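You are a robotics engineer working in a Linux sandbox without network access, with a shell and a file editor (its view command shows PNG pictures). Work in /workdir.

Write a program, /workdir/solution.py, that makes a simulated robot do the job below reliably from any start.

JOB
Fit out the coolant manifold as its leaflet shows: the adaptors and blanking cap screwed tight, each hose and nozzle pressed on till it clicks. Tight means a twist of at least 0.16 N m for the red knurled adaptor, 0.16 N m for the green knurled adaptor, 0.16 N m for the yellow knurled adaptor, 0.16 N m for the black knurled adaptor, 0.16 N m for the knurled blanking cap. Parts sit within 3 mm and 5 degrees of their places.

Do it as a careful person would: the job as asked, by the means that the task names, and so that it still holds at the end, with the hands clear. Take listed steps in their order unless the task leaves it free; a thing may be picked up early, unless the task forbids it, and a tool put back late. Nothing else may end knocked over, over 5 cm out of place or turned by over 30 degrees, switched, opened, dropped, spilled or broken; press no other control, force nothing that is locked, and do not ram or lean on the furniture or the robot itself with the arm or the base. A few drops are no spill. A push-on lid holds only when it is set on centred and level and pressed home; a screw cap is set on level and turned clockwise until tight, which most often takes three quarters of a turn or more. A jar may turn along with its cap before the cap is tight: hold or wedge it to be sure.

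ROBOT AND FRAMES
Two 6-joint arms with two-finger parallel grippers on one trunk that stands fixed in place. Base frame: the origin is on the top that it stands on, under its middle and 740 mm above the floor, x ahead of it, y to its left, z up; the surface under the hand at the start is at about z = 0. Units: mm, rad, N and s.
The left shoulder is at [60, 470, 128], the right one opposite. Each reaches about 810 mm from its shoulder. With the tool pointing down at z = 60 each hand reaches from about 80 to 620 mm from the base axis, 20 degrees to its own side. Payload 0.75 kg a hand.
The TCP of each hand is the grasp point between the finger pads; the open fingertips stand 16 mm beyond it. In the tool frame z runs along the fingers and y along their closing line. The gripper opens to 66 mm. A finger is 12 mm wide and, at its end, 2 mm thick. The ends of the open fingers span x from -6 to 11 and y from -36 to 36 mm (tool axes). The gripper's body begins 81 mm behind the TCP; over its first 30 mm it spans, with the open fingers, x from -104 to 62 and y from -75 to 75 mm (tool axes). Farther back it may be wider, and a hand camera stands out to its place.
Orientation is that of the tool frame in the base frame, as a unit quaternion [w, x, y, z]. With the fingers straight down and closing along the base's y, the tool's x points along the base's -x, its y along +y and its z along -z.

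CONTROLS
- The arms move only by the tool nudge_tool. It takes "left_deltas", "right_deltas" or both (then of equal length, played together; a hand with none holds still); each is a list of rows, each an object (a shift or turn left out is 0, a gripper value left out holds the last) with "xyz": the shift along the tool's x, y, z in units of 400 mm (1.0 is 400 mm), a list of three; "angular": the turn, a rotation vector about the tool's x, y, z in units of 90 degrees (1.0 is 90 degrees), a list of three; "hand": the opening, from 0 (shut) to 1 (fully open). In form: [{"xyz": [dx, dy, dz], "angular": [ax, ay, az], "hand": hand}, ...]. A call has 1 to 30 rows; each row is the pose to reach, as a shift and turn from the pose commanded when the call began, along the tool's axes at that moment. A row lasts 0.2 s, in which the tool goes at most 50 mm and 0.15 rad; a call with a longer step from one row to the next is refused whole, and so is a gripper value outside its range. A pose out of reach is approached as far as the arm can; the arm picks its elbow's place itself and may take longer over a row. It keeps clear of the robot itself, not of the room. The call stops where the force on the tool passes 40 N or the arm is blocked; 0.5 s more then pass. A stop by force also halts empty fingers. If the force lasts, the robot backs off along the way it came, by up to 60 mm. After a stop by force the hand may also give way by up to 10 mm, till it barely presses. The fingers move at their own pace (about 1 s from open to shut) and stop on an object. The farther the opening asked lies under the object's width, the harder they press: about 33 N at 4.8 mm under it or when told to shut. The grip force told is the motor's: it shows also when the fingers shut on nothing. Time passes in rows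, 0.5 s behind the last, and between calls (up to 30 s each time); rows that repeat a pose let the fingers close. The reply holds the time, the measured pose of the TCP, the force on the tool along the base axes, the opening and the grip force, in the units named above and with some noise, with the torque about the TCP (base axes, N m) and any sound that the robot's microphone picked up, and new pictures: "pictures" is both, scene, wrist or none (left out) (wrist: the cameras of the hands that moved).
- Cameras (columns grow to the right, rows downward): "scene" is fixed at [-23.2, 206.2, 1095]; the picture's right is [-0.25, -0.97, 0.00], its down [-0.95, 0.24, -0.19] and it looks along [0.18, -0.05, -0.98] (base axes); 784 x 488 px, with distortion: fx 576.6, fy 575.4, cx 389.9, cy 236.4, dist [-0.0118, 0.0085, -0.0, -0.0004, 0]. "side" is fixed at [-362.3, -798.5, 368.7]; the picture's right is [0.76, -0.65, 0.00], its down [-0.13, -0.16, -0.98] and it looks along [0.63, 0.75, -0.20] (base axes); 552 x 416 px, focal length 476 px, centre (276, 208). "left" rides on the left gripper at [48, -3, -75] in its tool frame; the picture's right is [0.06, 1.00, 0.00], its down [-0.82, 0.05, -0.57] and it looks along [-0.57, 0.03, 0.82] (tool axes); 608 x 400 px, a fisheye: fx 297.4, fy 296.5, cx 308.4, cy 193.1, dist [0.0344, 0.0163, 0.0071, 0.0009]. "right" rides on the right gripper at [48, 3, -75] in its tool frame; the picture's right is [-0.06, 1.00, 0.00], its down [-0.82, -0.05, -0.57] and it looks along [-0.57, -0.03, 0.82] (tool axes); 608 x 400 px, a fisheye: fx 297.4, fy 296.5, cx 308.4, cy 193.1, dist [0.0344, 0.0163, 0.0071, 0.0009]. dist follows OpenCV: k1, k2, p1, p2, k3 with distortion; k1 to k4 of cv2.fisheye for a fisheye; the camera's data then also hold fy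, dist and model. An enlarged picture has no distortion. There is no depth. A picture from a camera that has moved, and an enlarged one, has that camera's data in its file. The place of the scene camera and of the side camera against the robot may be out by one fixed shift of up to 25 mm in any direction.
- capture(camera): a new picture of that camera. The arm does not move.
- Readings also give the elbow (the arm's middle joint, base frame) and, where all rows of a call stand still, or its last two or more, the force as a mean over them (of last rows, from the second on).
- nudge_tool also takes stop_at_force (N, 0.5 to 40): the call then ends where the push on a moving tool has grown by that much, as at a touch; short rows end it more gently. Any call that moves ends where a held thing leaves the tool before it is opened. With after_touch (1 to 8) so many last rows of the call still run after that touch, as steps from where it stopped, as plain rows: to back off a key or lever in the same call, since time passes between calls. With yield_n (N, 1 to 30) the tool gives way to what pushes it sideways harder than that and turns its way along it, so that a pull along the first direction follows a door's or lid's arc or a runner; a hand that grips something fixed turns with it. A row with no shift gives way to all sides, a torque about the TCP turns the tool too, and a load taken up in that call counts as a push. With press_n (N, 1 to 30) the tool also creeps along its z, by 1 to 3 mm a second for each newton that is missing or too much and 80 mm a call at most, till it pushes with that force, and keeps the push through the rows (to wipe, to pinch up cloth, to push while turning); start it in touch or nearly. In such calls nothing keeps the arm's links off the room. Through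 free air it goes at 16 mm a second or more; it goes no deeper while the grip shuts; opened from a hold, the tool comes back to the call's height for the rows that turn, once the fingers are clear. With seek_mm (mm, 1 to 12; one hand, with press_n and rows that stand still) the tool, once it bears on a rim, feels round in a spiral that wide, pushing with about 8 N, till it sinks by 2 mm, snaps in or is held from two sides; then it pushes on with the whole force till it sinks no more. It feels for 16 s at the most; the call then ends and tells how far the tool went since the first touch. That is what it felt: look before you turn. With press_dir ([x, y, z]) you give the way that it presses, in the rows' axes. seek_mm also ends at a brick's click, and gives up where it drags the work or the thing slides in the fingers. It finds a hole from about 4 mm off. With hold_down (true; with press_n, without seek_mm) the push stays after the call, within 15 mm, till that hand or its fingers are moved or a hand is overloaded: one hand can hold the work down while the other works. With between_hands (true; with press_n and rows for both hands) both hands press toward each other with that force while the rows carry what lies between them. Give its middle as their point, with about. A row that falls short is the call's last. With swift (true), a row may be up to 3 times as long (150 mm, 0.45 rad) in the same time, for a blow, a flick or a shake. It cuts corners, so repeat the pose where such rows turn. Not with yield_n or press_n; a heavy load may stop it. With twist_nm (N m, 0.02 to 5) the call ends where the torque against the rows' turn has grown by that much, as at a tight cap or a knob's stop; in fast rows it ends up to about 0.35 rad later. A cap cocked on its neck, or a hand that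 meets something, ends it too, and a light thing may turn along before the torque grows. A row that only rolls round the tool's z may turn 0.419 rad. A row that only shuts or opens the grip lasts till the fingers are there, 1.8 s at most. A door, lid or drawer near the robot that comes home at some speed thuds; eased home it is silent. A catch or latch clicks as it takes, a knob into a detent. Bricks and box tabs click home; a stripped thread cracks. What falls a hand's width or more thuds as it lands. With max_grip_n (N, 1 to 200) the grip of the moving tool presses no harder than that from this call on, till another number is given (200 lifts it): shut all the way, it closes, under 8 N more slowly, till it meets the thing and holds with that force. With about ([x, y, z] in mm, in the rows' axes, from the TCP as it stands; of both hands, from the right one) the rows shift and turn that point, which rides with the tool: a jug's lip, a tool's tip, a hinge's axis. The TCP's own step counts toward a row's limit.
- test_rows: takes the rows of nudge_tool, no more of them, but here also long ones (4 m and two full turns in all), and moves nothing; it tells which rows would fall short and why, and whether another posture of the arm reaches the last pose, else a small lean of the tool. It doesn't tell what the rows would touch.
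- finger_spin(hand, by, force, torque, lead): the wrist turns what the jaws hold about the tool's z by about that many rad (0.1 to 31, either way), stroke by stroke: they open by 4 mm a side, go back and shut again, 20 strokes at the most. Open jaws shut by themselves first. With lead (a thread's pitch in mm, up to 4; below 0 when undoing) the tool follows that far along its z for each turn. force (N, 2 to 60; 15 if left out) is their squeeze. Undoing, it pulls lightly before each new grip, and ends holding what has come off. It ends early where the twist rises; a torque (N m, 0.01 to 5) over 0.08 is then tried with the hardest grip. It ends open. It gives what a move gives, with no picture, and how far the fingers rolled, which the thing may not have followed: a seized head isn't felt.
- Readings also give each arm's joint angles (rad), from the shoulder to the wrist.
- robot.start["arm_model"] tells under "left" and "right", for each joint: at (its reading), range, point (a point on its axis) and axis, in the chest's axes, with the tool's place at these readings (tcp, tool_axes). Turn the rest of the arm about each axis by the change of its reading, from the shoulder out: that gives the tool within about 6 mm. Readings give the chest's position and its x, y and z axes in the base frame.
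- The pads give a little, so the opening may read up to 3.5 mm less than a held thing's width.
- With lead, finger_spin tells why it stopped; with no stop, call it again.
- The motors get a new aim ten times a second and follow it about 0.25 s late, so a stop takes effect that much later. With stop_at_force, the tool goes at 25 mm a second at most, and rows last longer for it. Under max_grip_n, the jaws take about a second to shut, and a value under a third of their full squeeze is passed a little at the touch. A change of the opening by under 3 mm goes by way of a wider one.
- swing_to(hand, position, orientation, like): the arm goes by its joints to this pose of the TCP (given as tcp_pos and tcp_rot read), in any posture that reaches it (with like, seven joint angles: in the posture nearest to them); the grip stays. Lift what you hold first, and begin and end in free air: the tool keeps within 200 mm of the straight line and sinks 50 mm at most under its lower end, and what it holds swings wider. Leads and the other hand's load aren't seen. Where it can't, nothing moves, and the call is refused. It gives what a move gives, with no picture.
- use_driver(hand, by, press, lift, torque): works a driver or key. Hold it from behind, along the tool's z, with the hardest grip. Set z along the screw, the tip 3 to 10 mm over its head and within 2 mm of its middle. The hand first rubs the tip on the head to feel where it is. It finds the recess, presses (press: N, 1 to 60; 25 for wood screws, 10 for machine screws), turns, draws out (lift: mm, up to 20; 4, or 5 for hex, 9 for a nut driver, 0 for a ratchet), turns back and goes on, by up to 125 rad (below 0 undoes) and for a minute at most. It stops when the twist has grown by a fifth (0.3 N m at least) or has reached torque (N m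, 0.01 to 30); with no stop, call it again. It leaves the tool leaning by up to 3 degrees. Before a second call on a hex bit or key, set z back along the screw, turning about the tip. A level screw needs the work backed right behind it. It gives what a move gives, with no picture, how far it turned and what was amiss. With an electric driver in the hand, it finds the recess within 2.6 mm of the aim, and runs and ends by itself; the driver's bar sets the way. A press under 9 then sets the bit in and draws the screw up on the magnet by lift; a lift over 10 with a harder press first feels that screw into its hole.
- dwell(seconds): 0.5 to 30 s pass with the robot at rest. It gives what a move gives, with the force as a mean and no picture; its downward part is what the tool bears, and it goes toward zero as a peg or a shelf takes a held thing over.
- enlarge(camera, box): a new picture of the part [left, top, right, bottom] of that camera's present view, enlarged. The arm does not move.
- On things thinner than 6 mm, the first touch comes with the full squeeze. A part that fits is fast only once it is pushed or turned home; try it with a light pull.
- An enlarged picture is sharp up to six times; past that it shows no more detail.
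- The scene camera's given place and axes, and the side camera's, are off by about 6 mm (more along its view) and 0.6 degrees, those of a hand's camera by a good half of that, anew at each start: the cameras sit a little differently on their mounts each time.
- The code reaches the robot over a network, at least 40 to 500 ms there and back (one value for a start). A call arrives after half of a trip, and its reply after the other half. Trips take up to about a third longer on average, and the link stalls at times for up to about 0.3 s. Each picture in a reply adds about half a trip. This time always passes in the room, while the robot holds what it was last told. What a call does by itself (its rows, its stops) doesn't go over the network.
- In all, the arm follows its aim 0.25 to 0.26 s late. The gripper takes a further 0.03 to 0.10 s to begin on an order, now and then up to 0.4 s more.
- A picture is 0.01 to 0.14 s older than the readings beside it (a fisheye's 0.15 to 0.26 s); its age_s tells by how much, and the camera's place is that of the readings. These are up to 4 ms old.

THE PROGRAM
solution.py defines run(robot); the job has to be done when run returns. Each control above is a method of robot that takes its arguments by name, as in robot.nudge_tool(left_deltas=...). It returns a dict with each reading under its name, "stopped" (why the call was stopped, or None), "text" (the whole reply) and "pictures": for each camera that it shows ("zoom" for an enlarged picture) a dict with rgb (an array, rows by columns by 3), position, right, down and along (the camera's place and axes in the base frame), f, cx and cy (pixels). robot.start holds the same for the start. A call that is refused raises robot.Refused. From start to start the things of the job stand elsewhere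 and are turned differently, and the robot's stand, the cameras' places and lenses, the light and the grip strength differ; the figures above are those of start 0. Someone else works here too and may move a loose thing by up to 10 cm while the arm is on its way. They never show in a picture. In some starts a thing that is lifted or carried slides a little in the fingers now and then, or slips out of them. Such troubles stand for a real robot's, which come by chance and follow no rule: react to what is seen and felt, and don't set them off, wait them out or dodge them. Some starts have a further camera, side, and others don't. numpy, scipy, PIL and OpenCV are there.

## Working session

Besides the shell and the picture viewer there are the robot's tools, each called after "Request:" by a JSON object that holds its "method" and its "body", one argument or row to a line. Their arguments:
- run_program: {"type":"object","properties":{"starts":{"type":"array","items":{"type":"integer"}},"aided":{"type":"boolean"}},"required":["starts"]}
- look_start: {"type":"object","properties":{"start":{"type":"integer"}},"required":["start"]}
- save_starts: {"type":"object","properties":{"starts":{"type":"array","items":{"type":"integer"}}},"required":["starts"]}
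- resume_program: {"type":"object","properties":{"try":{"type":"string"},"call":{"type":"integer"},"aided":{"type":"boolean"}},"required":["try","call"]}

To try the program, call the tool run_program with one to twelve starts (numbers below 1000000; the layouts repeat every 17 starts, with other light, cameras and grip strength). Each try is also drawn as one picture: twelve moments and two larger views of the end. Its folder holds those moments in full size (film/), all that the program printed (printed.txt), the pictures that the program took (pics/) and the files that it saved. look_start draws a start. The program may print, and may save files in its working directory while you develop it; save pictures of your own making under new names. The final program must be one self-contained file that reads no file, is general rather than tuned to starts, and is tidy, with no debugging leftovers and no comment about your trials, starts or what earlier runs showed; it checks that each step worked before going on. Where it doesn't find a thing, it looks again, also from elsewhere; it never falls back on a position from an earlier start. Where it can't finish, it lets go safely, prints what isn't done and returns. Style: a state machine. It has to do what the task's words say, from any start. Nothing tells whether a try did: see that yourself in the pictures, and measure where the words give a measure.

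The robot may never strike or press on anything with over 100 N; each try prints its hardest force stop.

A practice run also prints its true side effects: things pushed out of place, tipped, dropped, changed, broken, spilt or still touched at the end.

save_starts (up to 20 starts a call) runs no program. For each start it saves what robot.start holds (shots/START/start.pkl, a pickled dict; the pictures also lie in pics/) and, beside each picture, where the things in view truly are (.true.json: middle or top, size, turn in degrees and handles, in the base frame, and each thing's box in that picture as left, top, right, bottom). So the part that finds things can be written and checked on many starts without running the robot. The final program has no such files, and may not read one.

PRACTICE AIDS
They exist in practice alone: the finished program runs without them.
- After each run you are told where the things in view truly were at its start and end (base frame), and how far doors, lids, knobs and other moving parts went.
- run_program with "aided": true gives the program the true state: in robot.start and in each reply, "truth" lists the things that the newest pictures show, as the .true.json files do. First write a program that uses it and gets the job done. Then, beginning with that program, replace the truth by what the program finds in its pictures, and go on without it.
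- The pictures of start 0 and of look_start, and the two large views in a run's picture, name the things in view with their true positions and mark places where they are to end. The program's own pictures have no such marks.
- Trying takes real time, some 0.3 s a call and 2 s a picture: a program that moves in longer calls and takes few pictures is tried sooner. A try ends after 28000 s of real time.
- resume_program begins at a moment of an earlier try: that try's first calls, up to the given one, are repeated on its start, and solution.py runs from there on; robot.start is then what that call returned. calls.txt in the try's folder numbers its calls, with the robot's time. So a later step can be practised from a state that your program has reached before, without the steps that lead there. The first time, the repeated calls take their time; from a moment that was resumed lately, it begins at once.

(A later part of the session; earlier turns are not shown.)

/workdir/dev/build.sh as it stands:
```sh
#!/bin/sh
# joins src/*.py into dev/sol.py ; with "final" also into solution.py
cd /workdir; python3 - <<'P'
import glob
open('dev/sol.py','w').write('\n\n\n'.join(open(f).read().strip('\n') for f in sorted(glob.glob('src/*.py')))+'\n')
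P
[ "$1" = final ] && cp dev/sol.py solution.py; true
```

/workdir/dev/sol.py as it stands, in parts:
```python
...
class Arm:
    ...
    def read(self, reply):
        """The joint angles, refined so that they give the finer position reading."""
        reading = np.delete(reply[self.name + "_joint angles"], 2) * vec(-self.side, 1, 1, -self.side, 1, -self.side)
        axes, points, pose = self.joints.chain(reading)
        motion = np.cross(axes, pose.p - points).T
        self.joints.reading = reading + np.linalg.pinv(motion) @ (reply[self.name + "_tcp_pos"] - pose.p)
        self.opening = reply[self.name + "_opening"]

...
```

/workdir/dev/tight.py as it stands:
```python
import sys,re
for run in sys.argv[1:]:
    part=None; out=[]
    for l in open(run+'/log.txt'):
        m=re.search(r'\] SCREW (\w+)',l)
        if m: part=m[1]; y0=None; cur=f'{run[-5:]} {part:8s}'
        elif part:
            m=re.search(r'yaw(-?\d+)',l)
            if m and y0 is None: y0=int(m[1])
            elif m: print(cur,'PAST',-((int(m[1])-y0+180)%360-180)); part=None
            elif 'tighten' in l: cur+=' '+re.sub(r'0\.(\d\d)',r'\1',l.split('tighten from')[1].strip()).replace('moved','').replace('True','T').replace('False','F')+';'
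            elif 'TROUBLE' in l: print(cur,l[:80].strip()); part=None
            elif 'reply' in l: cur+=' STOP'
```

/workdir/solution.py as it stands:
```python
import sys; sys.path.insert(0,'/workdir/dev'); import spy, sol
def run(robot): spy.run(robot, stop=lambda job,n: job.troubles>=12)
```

```bash
cd /workdir; cat src/10_geometry.py src/20_shapes.py
```

```text
"""Fit out the coolant manifold as its leaflet shows.

The program keeps a model of the bench that it fits to every picture it takes.
The same fit calibrates the cameras and the arms' joint readings.  A state machine
then takes the parts in the leaflet's order: it finds each one, stands it up or
hands it over by way of the bench where that is needed, fits it and checks it.

Units are mm, rad and N, in the base frame unless a name says otherwise.
"""
import enum
import functools
import heapq
import itertools

import cv2
import numpy as np
from scipy.spatial.transform import Rotation

X, Y, Z = np.eye(3)
DEG = np.pi / 180


# ---------------------------------------------------------------- geometry

def vec(*values):
    return np.array(values, float)


def unit(v):
    return v / np.maximum(np.linalg.norm(v, axis=-1, keepdims=True), 1e-12)


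def turn(rotvec):
    return cv2.Rodrigues(np.asarray(rotvec, float))[0]


def rotvec(matrix):
    return Rotation.from_matrix(matrix).as_rotvec()


def angle(a, b):
    return np.arctan2(np.linalg.norm(np.cross(a, b)), np.dot(a, b))


def align(a, b):
    """The smallest rotation that takes direction a to direction b."""
    axis = np.cross(a, b)
    if np.linalg.norm(axis) < 1e-9:
        axis = np.cross(a, X if abs(a[0]) < 0.9 else Y)
    return turn(unit(axis) * angle(a, b))


def skew(v):
    return np.array([[0, -v[2], v[1]], [v[2], 0, -v[0]], [-v[1], v[0], 0]])


def heading(yaw):
    return vec(np.cos(yaw), np.sin(yaw), 0)


def wrap(a):
    return (a + np.pi) % (2 * np.pi) - np.pi


def ramp(value, zero, one):
    return np.clip((value - zero) / (one - zero), 0, 1)


def circle(radius, spacing):
    count = int(2 * np.pi * radius / spacing) + 4
    return np.arange(count) * 2 * np.pi / count


def grid(*axes):
    return np.stack(np.meshgrid(*axes, indexing="ij"), -1).reshape(-1, len(axes)).astype(float)


class Pose:
    """A rigid placement: origin p and axes R."""

    def __init__(self, p, R=np.eye(3)):
        self.p, self.R = np.array(p, float), R

    def __matmul__(self, other):
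        return Pose(self.p + self.R @ other.p, self.R @ other.R)

    @property
    def axis(self):
        return self.R[:, 2]

    def inverse(self):
        return Pose(-self.R.T @ self.p, self.R.T)

    def apply(self, points):
        return points @ self.R.T + self.p

    def local(self, points):
        return (points - self.p) @ self.R

    def shifted(self, shift):
        return Pose(self.p + shift, self.R)

    def moved(self, twist):
        """Shifted by twist[:3] and turned about its own origin by twist[3:]."""
        return Pose(self.p + twist[:3], turn(twist[3:]) @ self.R)


def tool_down(p, yaw, pitch=0.0):
    """Fingers down, the camera looking towards yaw; pitch swings the fingers that way."""
    return Pose(p, turn(Z * yaw) @ turn(Y * (np.pi - pitch)))


def tool_for(tool, local, target):
    """A tool pose changed as little as it takes to bring a round part, at local in the tool, to target."""
    now = tool @ local
    swing = align(now.axis, target.axis)
    return Pose(target.p + swing @ (tool.p - now.p), swing @ tool.R)


def axis_frame(p, axis):
    """A pose whose z is this axis and whose y is level."""
    return Pose(p, turn(Z * np.arctan2(axis[1], axis[0])) @ turn(Y * angle(axis, Z)))
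# ---------------------------------------------------------------- shapes

class Colour:
    """A surface colour: its Lab contrast against the bench, and whether that can change sign."""

    def __init__(self, contrast, either_way=False, hue_width=25):
        self.contrast, self.hue_width = vec(*contrast), hue_width * DEG
        self.probe = np.append(self.contrast / (0.5 * self.contrast @ self.contrast), either_way)

    def likeness(self, lab):
        """How far (0 to 1) white-balanced Lab pixels look like this colour."""
        light, chroma = lab[..., 0], np.hypot(lab[..., 1], lab[..., 2])
        if self.contrast[0] < 0:
            return ramp(light, 34, 24) * ramp(chroma, 11, 6)
        if self.contrast[0] > 0:
            return ramp(light, 58, 70) * ramp(chroma, 9, 5)
        hue = np.arctan2(lab[..., 2], lab[..., 1]) - np.arctan2(self.contrast[2], self.contrast[1])
        full = np.linalg.norm(self.contrast)
        return (ramp(abs(wrap(hue)), self.hue_width, 0.6 * self.hue_width)
                * ramp(chroma, 0.35 * full, 0.7 * full))


RED = Colour((0, 40, 26), hue_width=15)
GREEN = Colour((0, -32, 20))
YELLOW = Colour((0, 1, 52), hue_width=15)
ORANGE = Colour((0, 42, 50), hue_width=13)
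BLUE = Colour((0, 10, -46))
BRASS = Colour((0, 4, 36))
BEIGE = Colour((0, -4, 14))
BROWN = Colour((0, 11, 24), hue_width=18)
BLACK = Colour((-28, 0, 0))
GREY = Colour((18, 0, 0), either_way=True)
PAPER = Colour((25, 0, 0))


def line_edges(lines, eye, spacing):
    """Points, normals and colour probes along straight edges (start, end, outward, probe)."""
    rows = [np.zeros((0, 10))]
    for start, end, outward, probe in lines:
        count = int(np.linalg.norm(end - start) / spacing) + 1
        points = start + np.outer((np.arange(count) + 0.5) / count, end - start)
        normals = unit(np.cross(points - eye, end - start))
        normals *= np.sign(normals @ outward)[:, None]
        rows.append(np.hstack([points, normals, np.tile(probe, (count, 1))]))
    return np.vstack(rows)


class Lathe:
    """A solid of revolution: its (z, radius) profile from the foot up, the rings that show on its ends, and the
    slant of its axis, in degrees, when it lies on its side."""
    spacing = 1.5

    def __init__(self, profile, colour=None, ring=0.0, foot_rings=(), lying=90, steel_from=np.inf):
        self.z, self.r = np.array(profile, float).T
        self.colour, self.ring, self.foot_rings, self.steel_from = colour, ring, foot_rings, steel_from
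        self.lying, self.outlines = lying, {}
        self.height, self.radius = float(self.z[-1]), float(self.r.max())
        self.middle = Z * self.height / 2
        self.size = np.hypot(self.height / 2, self.radius)
        levels = np.linspace(4, self.height - 4, min(int(self.height / 6) + 1, 24))
        self.spheres = np.outer(levels, Z), self.radius_at(levels)
        self.bulk = np.average(levels, weights=self.radius_at(levels) ** 2)
        around = np.array([heading(a) for a in np.arange(10) * np.pi / 5])
        self.skin = np.vstack([around * self.radius_at(z) + Z * z for z in
                               np.linspace(0, self.height, int(self.height / 9) + 2)])

    def radius_at(self, z):
        return np.interp(z, self.z, self.r)

    def distance(self, points):
        z = points[..., 2]
        side = np.hypot(points[..., 0], points[..., 1]) - self.radius_at(z)
        end = np.maximum(-z, z - self.height)
        return np.hypot(np.maximum(side, 0), np.maximum(end, 0)) + np.minimum(np.maximum(side, end), 0)

    def depth(self, axis):
        """How far the solid reaches below its foot's centre when its axis points along axis."""
        return np.max(self.r * np.hypot(axis[0], axis[1]) - self.z * axis[2])

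    def edges(self, eye):
        sight = eye - self.middle
        key = round(angle(sight, Z) / (3 * DEG) - 0.5), round(4 * np.log(np.linalg.norm(sight)))
        if key not in self.outlines:
            slant = (key[0] + 0.5) * 3 * DEG
            self.outlines[key] = self.outline(
                self.middle + np.exp(key[1] / 4) * vec(np.sin(slant), 0, np.cos(slant)))
        spin = Pose(np.zeros(3), turn(Z * np.arctan2(eye[1], eye[0])))
        return transform_edges(self.outlines[key], spin)

    def outline(self, eye):
        """The silhouette and the rings on the nearer end, from an eye in the x-z plane."""
        z, r = np.r_[0, self.z, self.height], np.r_[0, self.r, 0]
        length = np.hypot(np.diff(z), np.diff(r))
        out, up = np.diff(z) / length, -np.diff(r) / length
        rows = []
        for i in range(1, len(length)):
            facing = out[i] * r[i] - up[i] * (eye[2] - z[i])
            if abs(facing) < abs(out[i] * eye[0]):
                count = int(length[i] / self.spacing) + 1
                rows += [(z[i] + t * (z[i + 1] - z[i]), r[i] + t * (r[i + 1] - r[i]),
                          side * np.arccos(facing / (out[i] * eye[0])), out[i], up[i])
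                         for t in (np.arange(count) + 0.5) / count for side in (-1, 1)]
            if out[i - 1] * up[i] > up[i - 1] * out[i]:
                for a in circle(r[i], self.spacing):
                    below, above = (out[k] * (eye[0] * np.cos(a) - r[i]) + up[k] * (eye[2] - z[i])
                                    for k in (i - 1, i))
                    if below * above < 0:
                        w = below / (below - above)
                        rows.append((z[i], r[i], a, out[i - 1] + w * (out[i] - out[i - 1]),
                                     up[i - 1] + w * (up[i] - up[i - 1])))
        z, r, a, out, up = np.array(rows).T
        points = np.stack([r * np.cos(a), r * np.sin(a), z], 1)
        normals = unit(np.stack([out * np.cos(a), out * np.sin(a), up], 1))
        rays = (points + 0.35 * normals)[:, None] + unit(points - eye)[:, None] * np.arange(-60, 60, 0.7)[:, None]
        edges = np.hstack([points, normals, np.where(z[:, None] > self.steel_from, GREY.probe, self.colour.probe)])
        edges = [edges[(self.distance(rays) > 0).all(1)]]
        sight = eye - Z * self.height
        if unit(sight)[2] > 0.3 and self.ring * unit(sight)[2] > min(np.linalg.norm(sight), 200) / 75:
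            edges.append(self.ring_edges(self.ring, self.height, eye))
        if -eye[2] > 0.3 * eye[0] + 20:
            edges += [self.ring_edges(radius, 0, eye) for radius in self.foot_rings]
        return np.vstack(edges)

    def ring_edges(self, radius, z, eye):
        radial = np.array([heading(a) for a in circle(radius, self.spacing)])
        points = radial * radius + Z * z
        normals = unit(np.cross(points - eye, np.cross(radial, Z)))
        normals *= -np.sign((normals * radial).sum(1))[:, None]
        return np.hstack([points, normals, np.tile(self.colour.probe, (len(points), 1))])


class Block:
    """A box standing on its origin; pictures are matched to its outline, or on bare metal to its top face."""
    spacing = 6.0

    def __init__(self, half_x, half_y, height, colour=None):
        self.half, self.colour, self.height = vec(half_x, half_y, height / 2), colour, height
        self.middle, self.size = Z * height / 2, np.linalg.norm(self.half)
        self.skin = self.middle + self.half * grid(*[(-1, 1)] * 3)

    def distance(self, points):
        gap = abs(points - self.middle) - self.half
        return np.linalg.norm(np.maximum(gap, 0), axis=-1) + np.minimum(gap.max(-1), 0)

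    def hides(self, eye, points):
        with np.errstate(divide="ignore", invalid="ignore"):
            cuts = [(self.middle + side * self.half - eye) / (points - eye) for side in (-1, 1)]
        enter, leave = np.minimum(*cuts).max(-1), np.maximum(*cuts).min(-1)
        return (enter < leave) & (enter > 0) & (enter < 1 - 2 / np.linalg.norm(points - eye, axis=-1))

    def edges(self, eye):
        lines = []
        for out, along in ((X, Y), (-X, Y), (Y, X), (-Y, X)):
            level = -Z if eye @ out > self.half @ abs(out) and not self.colour.probe[3] else Z
            ends = [self.middle + self.half * (out + level + side * along) for side in (-1, 1)]
            lines.append((*ends, out + 0.5 * level, self.colour.probe))
        return line_edges(lines, eye, self.spacing)


class Label:
    """A colour patch on the face of the manifold that looks towards -x."""
    spacing, middle, size = 2.0, np.zeros(3), 16.0

    def __init__(self, colour):
        self.colour = colour

    def edges(self, eye):
        half = vec(0, 12, 11)
        lines = [(half * (out - along), half * (out + along), out, self.colour.probe)
                 for out, along in ((Z, Y), (-Z, Y), (Y, Z), (-Y, Z))]
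        return line_edges(lines if unit(eye)[0] < -0.25 else [], eye, self.spacing)


class OpenFingers:
    """The edges of the fully open fingers that the hand's camera sees against the bench."""
    spacing, middle, size, colour = 2.0, np.zeros(3), 40.0, BLACK

    @classmethod
    def edges(cls, eye):
        near_tip, far_tip, far_root = vec(7.57, 32.85, 16.17), vec(-1.4, 32.65, 15.58), vec(-22.6, 38.3, -46.1)
        back_tip, back_root = vec(8.6, 33.6, 15.7), vec(14.2, 45.1, -11.6)
        lines = [(near_tip, far_tip, -Y), (far_tip, far_root, -Y), (back_tip, back_root, Y)]
        return line_edges([(a * flip, b * flip, out * flip, BLACK.probe) for a, b, out in lines
                           for flip in (vec(1, 1, 1), vec(1, -1, 1))], eye, cls.spacing)


def transform_edges(edges, pose):
    return np.hstack([pose.apply(edges[:, :3]), edges[:, 3:6] @ pose.R.T, edges[:, 6:]])


def ball(centre, start, end):
    return [(z, np.sqrt(7.33 ** 2 - (z - centre) ** 2)) for z in np.linspace(start, end, 6)]


def adaptor(colour):
    return Lathe([(0, 13), (16.5, 13), (18, 11.5), (18.01, 8.3), (20.5, 5)] + ball(25.9, 21, 31), colour,
                 ring=0 if colour is BLACK else 3.7)


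def hose(links):
    profile = []
    for z in np.arange(links) * HOSE_LINK:
        profile += [(z + (z > 0), 10.75), (z + 8.4, 10.75), (z + 11.3, 9.5), (z + HOSE_LINK, 4.6)]
    return Lathe(profile + ball(z + 20.6, z + 18.3, z + 25.5), BLUE, ring=3.7, lying=91)


def nozzle(colour, outline, **details):
    return Lathe([(0, outline[0][1])] + outline, colour, **details)


HOSE_LINK = 17.55
SHAPES = {
    "red adaptor": adaptor(RED),
    "green adaptor": adaptor(GREEN),
    "yellow adaptor": adaptor(YELLOW),
    "black adaptor": adaptor(BLACK),
    "blanking cap": Lathe([(0, 13), (17, 13), (18, 12.3)], GREY, ring=12.3, foot_rings=(6.9, 13)),
    "longest hose": hose(5),
    "long hose": hose(4),
    "medium hose": hose(3),
    "short hose": hose(2),
    "cone nozzle": nozzle(ORANGE, [(12.2, 10.85), (36, 2.6)], lying=109, ring=1.5),
    "needle nozzle": nozzle(BLACK, [(13, 10.75), (23.5, 2.6), (23.51, 2.1), (50, 2.1)], lying=104, steel_from=23.5),
    "flare nozzle": nozzle(YELLOW, [(13.7, 10.5), (19.5, 6.9), (36, 13.7)], lying=82, ring=11.5),
    "stub nozzle": nozzle(GREY, [(13.1, 10.8), (24, 6.4)], lying=113, ring=4.8),
}

# The leaflet: for each port, from the manifold's +y end, its label and its parts from the bottom up.
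LEAFLET = [
    (RED, ["red adaptor", "longest hose", "cone nozzle"]),
    (GREEN, ["green adaptor", "medium hose", "needle nozzle"]),
    (None, ["blanking cap"]),
    (YELLOW, ["yellow adaptor", "short hose", "flare nozzle"]),
    (BLACK, ["black adaptor", "long hose", "stub nozzle"]),
]
PORT_PITCH = 54.0
THREAD_LENGTH, THREAD_TURN = 4.2, 6 * np.pi
MANIFOLD = Block(20.3, 135, 35, GREY)
PORT = Lathe([(0, 9.4), (7.5, 9.4), (7.51, 5.5), (17.5, 5.5)], BRASS)
BOARD = Block(120, 57.5, 12, BEIGE)
WHEEL_BOARD = Block(125, 80, 12, BROWN)

# Things that are only kept clear of, each with its place on what carries it.
ON_ROBOT_STAND = [(Lathe([(0, 50), (40, 50), (41, 40), (90, 36), (500, 20)]), (0, 0, 0))]
ON_ROBOT_STAND += [(Lathe([(0, 110), (130, 105)]), (60, y, 0)) for y in (-470, 470)]
ON_MANIFOLD = [(Block(13, 8, 26), (33, 0, 0)), (Block(12, 11, 6), (32, 100, 0)), (Block(12, 11, 6), (32, -100, 0))]
ON_BOARD = [(Lathe([(0, 7), (7, 7)]), (x, y, 12)) for x in (-90, -30, 30, 90) for y in (-30, 30)]
ON_WHEEL_BOARD = [(Block(110, 62, 60), (0, 0, 0)), (Lathe([(0, 32), (70, 32), (71, 20), (200, 20)]), (84, 38, 0))]
SHEET = Block(40, 215, 300)  # a leaflet on its stand, placed from the middle of its front edge
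SHEET_LEAN = Pose(np.zeros(3), turn(Y * 26 * DEG)) @ Pose(vec(40, 0, 0))
WHEEL_SHEET_EDGE = Pose(vec(155, -187, 0))
```

```bash
cd /workdir; cat src/30_model.py; sed -n 1,14p src/40_arm.py
```

```text
# ---------------------------------------------------------------- the model of the bench

class Estimate:
    """The unknown corrections to all frames, with their covariance."""

    def __init__(self):
        self.x, self.cov, self.prior = np.zeros(0), np.zeros((0, 0)), np.zeros(0)

    def reserve(self, sigma):
        block = slice(len(self.x), len(self.x) + len(sigma))
        self.x, self.cov = np.pad(self.x, (0, len(sigma))), np.pad(self.cov, (0, len(sigma)))
        self.prior = np.r_[self.prior, sigma]
        self.loosen(block, sigma)
        return block

    def loosen(self, block, sigma):
        """Add doubt: a standard deviation for each unknown, or rows that each move several together."""
        self.cov[block, block] += np.diag(np.square(sigma)) if np.ndim(sigma) == 1 else sigma.T @ sigma

    def fade(self, block, keep, sigma):
        """Keep only a share of what is known about a block; the rest returns to 0 +- sigma."""
        self.x[block] *= keep
        self.cov[block] *= keep
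        self.cov[:, block] *= keep
        self.loosen(block, np.sqrt(1 - keep ** 2) * sigma)
        self.prior[block] = sigma

    def forget(self):
        """Keep a quarter of what pictures have told, and all that was known without them."""
        gain = self.cov @ np.linalg.inv(self.cov + np.diag(self.prior ** 2 / 3 + 1e-12))
        self.x -= gain @ self.x
        self.cov = 4 * (self.cov - gain @ self.cov)


def spread(shift, degrees):
    """Standard deviations of a pose: mm along, and degrees about, each axis."""
    return np.r_[np.broadcast_to(shift, 3), np.broadcast_to(degrees, 3) * DEG]


def twist_map(point):
    """Takes a twist about the base origin to the motion of a point and its rotation."""
    return np.block([[np.eye(3), -skew(point)], [np.zeros((3, 3)), np.eye(3)]])


class Frame:
    """A pose on top of a parent frame, corrected by six unknowns in the parent's axes."""

    def __init__(self, estimate, base, sigma, parent=None):
        self.estimate, self.base, self.parent = estimate, base, parent
        self.block = estimate.reserve(sigma)

    def place(self, base, sigma, parent=None):
        self.base, self.parent = base, parent
        self.estimate.fade(self.block, 0, sigma)

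    @property
    def local(self):
        return self.base.moved(self.estimate.x[self.block])

    @property
    def pose(self):
        return self.parent.pose @ self.local if self.parent else self.local

    def jacobian(self):
        """The frame's twist about the base origin for a change in each unknown."""
        if self.parent:
            jacobian, axes = self.parent.jacobian(), self.parent.pose.R
        else:
            jacobian, axes = np.zeros((6, len(self.estimate.x))), np.eye(3)
        jacobian[:, self.block] = twist_map(-self.pose.p) @ np.kron(np.eye(2), axes)
        return jacobian


class Thing(Frame):
    """A frame with a shape."""

    def __init__(self, estimate, shape, base, sigma, parent=None):
        super().__init__(estimate, base, sigma, parent)
        self.shape = shape

    @property
    def middle(self):
        return self.pose.apply(self.shape.middle)


class Fixed:
    """A shape at a known place on a parent frame."""

    def __init__(self, shape, local, parent):
        self.shape, self.local, self.parent = shape, local, parent

    @property
    def pose(self):
        return self.parent.pose @ self.local

    def jacobian(self):
        return self.parent.jacobian()


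class Part(Thing):
    """One of the parts; its status is 'lost', 'loose', 'held', 'seated' or 'fitted'."""

    def __init__(self, estimate, name, column, level):
        super().__init__(estimate, SHAPES[name], Pose(np.zeros(3)), np.zeros(6))
        self.name, self.column, self.level, self.status = name, column, level, "lost"
        self.tries, self.searches, self.alarms, self.turned, self.doubted = 0, 0, 0, 0.0, False
        self.overlap = 9.0 if level else 5.8  # how far it sinks over its carrier's top when it is just set on


# ---------------------------------------------------------------- pictures

def balanced_lab(rgb):
    """Lab pixels, scaled so that the bench is a middle grey."""
    image = cv2.GaussianBlur(rgb.astype(np.float32) / 255, (0, 0), 0.7)
    some, grey = image[::4, ::4].reshape(-1, 3), np.full(3, 0.5, np.float32)
    for limit in (0.2, 0.08):
        level = some / grey
        plain = (np.ptp(level, axis=1) < limit * level[:, 1]) & (abs(level[:, 1] - 1) < 0.45)
        if plain.sum() > 100:
            grey = np.median(some[plain], axis=0)
    return cv2.cvtColor(np.clip(image * (0.5 / grey), 0, 1), cv2.COLOR_RGB2LAB)


def camera_pose(shot):
    u, _, v = np.linalg.svd(np.stack([shot["right"], shot["down"], shot["along"]], 1))
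    return Pose(shot["position"], u @ v)


class Lens:
    """The projection of a pinhole, distorted or fisheye camera."""

    def __init__(self, shot):
        self.focal, self.centre = vec(shot["f"], shot.get("fy", shot["f"])), vec(shot["cx"], shot["cy"])
        k = shot.get("dist", np.zeros(5))
        if shot.get("model") == "fisheye":
            self.angles = t = np.linspace(0, 1.6, 800)
            self.radii = t * np.polyval([k[3], k[2], k[1], k[0], 1], t * t)
        else:
            self.angles = np.linspace(0, 1.1, 4000)
            t = np.tan(self.angles)
            self.radii = t * np.polyval([k[4], k[1], k[0], 1], t * t)

    def project(self, points):
        off = np.maximum(np.hypot(points[..., 0], points[..., 1]), 1e-9)
        radius = np.interp(np.arctan2(off, points[..., 2]), self.angles, self.radii, right=99)
        return self.centre + self.focal * points[..., :2] * (radius / off)[..., None]

    def rays(self, pixels):
        flat = (pixels - self.centre) / self.focal
        slant = np.interp(np.linalg.norm(flat, axis=-1), self.radii, self.angles)[..., None]
        return np.concatenate([unit(flat) * np.sin(slant), np.cos(slant)], -1)


def sample(image, pixels):
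    flat = np.ascontiguousarray(pixels, np.float32).reshape(len(pixels), -1, 2)
    values = cv2.remap(image, flat, None, cv2.INTER_LINEAR, borderMode=cv2.BORDER_REPLICATE)
    return values.reshape(pixels.shape[:-1] + image.shape[2:])


def top_view(shots):
    """Scene pictures redrawn as one picture from the same place, looking straight down."""
    eye, scale = vec(*shots[0]["position"]), 1.4
    view = {"position": eye, "right": -Y, "down": -X, "along": -Z, "f": scale * eye[2],
            "cx": scale * (490 - eye[1]), "cy": scale * (680 - eye[0])}
    rows, columns = np.mgrid[:int(700 * scale), :int(1040 * scale)].astype(np.float32)
    bench = np.stack([680 - rows / scale, 490 - columns / scale, 0 * rows], -1)
    total, weights = 0, 0
    for shot in shots:
        lens, pose = Lens(shot), camera_pose(shot)
        pixels = np.vstack([lens.project(pose.local(strip)).astype(np.float32) for strip in np.array_split(bench, 20)])
        margin = np.minimum(pixels, np.float32(shot["rgb"].shape[1::-1]) - 1 - pixels).min(-1)
        weight = (ramp(margin, 0, 20) * float(shot["f"]) ** 4)[..., None]
        total, weights = total + weight * sample(shot["rgb"], pixels), weights + weight
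    return dict(view, rgb=total / np.maximum(weights, 1e-6), blank=weights[..., 0] == 0)


class Picture:
    """A picture with the camera's estimated pose and what stood in its way."""

    def __init__(self, shot, camera, arm=None):
        self.lab, self.lens, self.camera, self.arm = balanced_lab(shot["rgb"]), Lens(shot), camera, arm
        shown = np.pad(~shot.get("blank", np.zeros(self.lab.shape[:2], bool))[1:-1, 1:-1], 1)
        self.shown = cv2.erode(shown.astype(np.uint8), np.ones((9, 9)))
        self.pose, self.robot_spheres = camera.pose, []
        if arm:
            self.reading, self.opening = arm.joints.reading, arm.opening
        self.spheres, self.blocks = [], []

    def project(self, points):
        return self.lens.project(self.pose.local(points))

    def put_in_view(self, things):
        self.spheres = self.robot_spheres + [
            (thing, thing.pose.apply(thing.shape.spheres[0]), thing.shape.spheres[1])
            for thing in things if isinstance(thing.shape, Lathe)]
        self.blocks = [(thing, thing.pose) for thing in things if isinstance(thing.shape, Block)]

    def sees(self, points, owner=None):
        """Which points are in the picture with nothing but their owner before them."""
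        column, row = np.clip(self.project(points), 0, np.array(self.shown.shape[::-1]) - 1).astype(int).T
        free = self.shown[row, column] > 0
        if not free.any() or (owner and owner.shape is OpenFingers):
            return free
        eye = self.pose.p
        reach = np.linalg.norm(points - eye, axis=1)
        rays = (points - eye) / reach[:, None]
        others = [s for s in self.spheres if s[0] is not owner]
        if others:
            centres, radii = np.vstack([s[1] for s in others]) - eye, np.concatenate([s[2] for s in others])
            along = rays @ centres.T
            hit = ((centres ** 2).sum(1) - along ** 2 < (radii + 1) ** 2) & (along > 0)
            free &= ~(hit & (along < reach[:, None] + 0.3 * radii)).any(1)
        for thing, pose in self.blocks:
            if thing is not owner:
                free &= ~thing.shape.hides(pose.local(eye), pose.local(points))
        if self.arm:
            mount, steps = self.camera.local, np.arange(20, 115, 4.0)
            path = mount.p + (rays @ self.pose.R @ mount.R.T)[:, None] * steps[:, None]
            free &= ~(inside_fingers(path, self.opening) & (steps < reach[:, None])).any(1)
        return free


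class Sighting:
    """The outline of one shape as one picture should show it."""

    def __init__(self, picture, shape, pose, owner=None):
        self.picture, self.shape, self.middle = picture, shape, pose.apply(shape.middle)
        edges = transform_edges(shape.edges(pose.local(picture.pose.p)), pose)
        self.whole = len(edges)
        edges = edges[picture.sees(edges[:, :3], owner)] if len(edges) else edges
        self.points, self.normals, self.probes = edges[:, :3], edges[:, 3:6], edges[:, 6:]
        self.pixels = picture.project(self.points)
        step = 10 * (picture.project(self.points + 0.1 * self.normals) - self.pixels)
        self.across = unit(step)
        self.scale = np.median(np.linalg.norm(step, axis=1)) if len(edges) else 0.0
        self.grain = max(1.0, self.scale / 2)
        if len(edges):  # colours are fainter in the shade
            light = sample(picture.lab, (self.pixels - 2 * self.grain * self.across)[:, None])[..., 0]
            self.probes[:, 1:3] *= np.clip(58 / (light + 16), 1, 2.4)

    def __bool__(self):
        return bool(len(self.points) >= 6 and self.scale > 0.45)

    def contrast(self, pixels, half_width, some=slice(None)):
        """The colour step across the outline, were its points at these pixels; about 1 at a true edge."""
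        across, probes = half_width * self.across[some, None], self.probes[some, None]
        step = sample(self.picture.lab, pixels - across) - sample(self.picture.lab, pixels + across)
        value = (step * probes[..., :3]).sum(-1)
        return np.where(probes[..., 3] > 0, abs(value), value)

    def scores(self, shifts, half_width):
        """How well the outline fits when shifted by each of these pixel offsets."""
        some = slice(None, None, len(self.points) // 40 + 1)
        contrast = self.contrast(self.pixels[some, None] + shifts, max(half_width, 1.5 * self.grain), some)
        return np.clip(contrast, -0.3, 1).mean(0)

    def find_edges(self, reach):
        """For each point, the pixel offset to the best edge near it, and how far to trust that."""
        reach = reach * self.grain
        offsets = np.linspace(-2.5, 2.5, 41) * reach
        value = self.contrast(self.pixels[:, None] + self.across[:, None] * offsets[:, None], self.grain)
        peak = np.pad((value[:, 1:-1] >= value[:, 2:]) & (value[:, 1:-1] > value[:, :-2]), ((0, 0), (1, 1)))
        value = np.minimum(value, 1.5) * peak
        best = (value * np.exp(-0.2 * (offsets / reach) ** 2)).argmax(1)
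        strength = ramp(value[np.arange(len(best)), best], 0.15, 0.5)
        return offsets[best], strength / (1 + (offsets[best] / reach) ** 4)

    def equations(self, offsets, trust, noise):
        """Normal equations for the shape's twist against the camera, with blur and model error taken out."""
        noise, lever = noise * self.grain, np.cross(self.points - self.middle, self.normals)
        rows = np.hstack([self.normals, lever, self.normals, lever, np.ones((len(lever), 1))])
        weight = trust * min(1, self.shape.spacing * self.scale / 3) * (self.scale / noise) ** 2
        h, b = rows.T * weight @ rows, rows.T * weight @ (offsets / self.scale)
        slack = 0.1 + 0.25 * noise / self.scale
        h[6:, 6:] += np.diag(np.r_[[slack] * 3, [slack / self.shape.size] * 3, 2 * slack] ** -2)
        share = np.linalg.solve(h[6:, 6:], h[6:, :6]).T
        about = twist_map(self.middle)
        return about.T @ (h[:6, :6] - share @ h[6:, :6]) @ about, about.T @ (b[:6] - share @ b[6:])

    def support(self):
        """The share of the visible outline that the picture confirms."""
        return self.find_edges(1.2)[1].mean()


def absorb(estimate, picture, things, searches):
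    """Correct the estimate so that the things' outlines fit the picture, after so many coarse searches for them."""
    prior, prior_cov = estimate.x.copy(), estimate.cov.copy()

    def sightings():
        picture.pose, own = picture.camera.pose, picture.camera.jacobian()
        picture.put_in_view(things)
        found = [(thing, Sighting(picture, thing.shape, thing.pose, thing)) for thing in things if thing.shape.colour]
        return [(thing, seen, thing.jacobian() - own) for thing, seen in found if seen]

    def solve(measured):
        h, b = np.zeros_like(prior_cov), np.zeros_like(prior)
        for motion, (h_twist, b_twist) in measured:
            h += motion.T @ h_twist @ motion
            b += motion.T @ b_twist
        gain = np.linalg.inv(np.eye(len(b)) + prior_cov @ h)
        estimate.x += gain @ (prior_cov @ b - (estimate.x - prior))
        estimate.cov = gain @ prior_cov
        estimate.cov = (estimate.cov + estimate.cov.T) / 2

    for _ in range(searches):
        small = [entry for entry in sightings() if entry[1].shape.size < 60]
        doubts = [pixel_doubt(seen, motion @ estimate.cov @ motion.T) for _, seen, motion in small]
        if max(doubts, default=0) < 2:
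            break
        solve([(motion, seen.equations(seen.across @ shift, np.ones(len(seen.points)), 5.0))
               for (_, seen, motion), shift in zip(small, search(picture, small, doubts)) if shift is not None])
    for reach in (3, 2, 1.5, 1, 1):
        solve([(motion, seen.equations(*seen.find_edges(reach), 0.6 * reach)) for _, seen, motion in sightings()])
    picture.pose = picture.camera.pose
    picture.put_in_view(things)


def pixel_doubt(seen, cov):
    sight = unit(seen.middle - seen.picture.pose.p)
    sideways = (np.eye(3) - np.outer(sight, sight)) @ twist_map(seen.middle)[:3]
    return seen.scale * np.sqrt(max(np.linalg.eigvalsh(sideways @ cov @ sideways.T)[-1], 0))


def search(picture, entries, doubts):
    """Where each outline is in the picture, as a pixel shift; things on the bench shift together."""
    on_bench = [not (picture.arm and thing.parent is picture.arm.tool) for thing, _, _ in entries]
    bench_doubts = [doubt for doubt, flag in zip(doubts, on_bench) if flag]
    common = np.zeros(2)
    if bench_doubts and min(bench_doubts) > 5:
        steps = np.arange(-27, 28) * 3.0
        shifts, votes = grid(steps, steps), 0
        for (_, seen, _), flag in zip(entries, on_bench):
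            if flag:
                scores = seen.scores(shifts, 2.5).reshape(len(steps), -1).astype(np.float32)
                best_near = cv2.GaussianBlur(cv2.dilate(scores, np.ones((7, 7))), (0, 0), 1.5)
                votes = votes + np.sqrt(len(seen.points)) * best_near.ravel() ** 2
        common = shifts[np.argmax(votes * np.exp(-0.02 * (shifts ** 2).sum(1) / np.median(bench_doubts) ** 2))]
        doubts = [min(doubt, 6) if flag else doubt for doubt, flag in zip(doubts, on_bench)]
    found = []
    for (_, seen, _), doubt, flag in zip(entries, doubts, on_bench):
        steps = np.linspace(-1, 1, 25) * min(3 * doubt + 3, 42)
        shifts = grid(steps, steps)
        scores = seen.scores(shifts + flag * common, steps[1] - steps[0])
        best = np.argmax(scores * np.exp(-0.3 * (shifts ** 2).sum(1) / steps[0] ** 2))
        found.append(shifts[best] + flag * common if scores[best] > 0.5 else None)
    return found
# ---------------------------------------------------------------- the arms

UPPER_ARM, FOREARM, HAND_LENGTH, ELBOW_BEND = 305.9, 300.0, 200.0, 0.196
JOINT_LOW = vec(-3.05, -1.81, 0.42, -3.05, 0.3, -3.05)
JOINT_HIGH = vec(3.05, 1.22, 3.1, 3.05, 2.19, 3.05)
SAG = vec(0, -20, -6, 0, 0, 0) / 1000  # a joint's aim less its reading, were there no friction
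PLAY = vec(2, 12, 4, 2, 2, 2) / 1000  # how far friction lets a joint trail its aim
STALL = 0.014  # the shoulder trails by this much more only if the hand is held up
SHOULDER, FINE_JOINTS = 1, vec(0, 1, 0, 1, 1, 0)
FULL_OPENING = 66.0
CONTACT = vec(1.5, 0, 10)  # where the pads bear on a part, in the tool frame

# A finger's cross-sections along the tool's z: its extent in x, and in y beyond half the opening.
FINGER_Z = vec(-81, -50, -15, 0, 16)
```

```bash
cd /workdir; python3 dev/tight.py runs/043_start1* | sed -E 's/^(.{15}).*PAST/\1 PAST/' | awk '{a[$1]=a[$1]" "$2":"$NF} END{for(k in a)print k,a[k]}' | sort; dev/build.sh final; cp solution.py dev/final_044.py; python3 -m pyflakes solution.py 2>&1 | head; python3 -c "import ast;ast.parse(open('solution.py').read())"; grep -nE "open\(|pickle|truth|/workdir" solution.py; wc -l solution.py
```

```text
rt116  red:0 green:0 blanking:-4 yellow:-1 black:2
rt117  red:0 green:1 blanking:0 yellow:1 black:0
rt118  red:-7 green:0 blanking:0 yellow:-5 black:-7
rt119  red:0 green:1 blanking:0 yellow:0 black:0
rt120  red:0 green:-8 blanking:0 yellow:-5 black:-1
rt121  red:1 green:0 blanking:1 yellow:0 black:0
rt122  red:-1 green:-5 blanking:-1 yellow:-7 black:2
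rt123  red:-1 green:0 blanking:1 yellow:-1 black:0
rt124  red:0 green:0 blanking:3 yellow:-2 black:0
rt125  red:-2 green:0 blanking:0 yellow:0 black:-6
python3.13: No module named pyflakes
2160 solution.py
```

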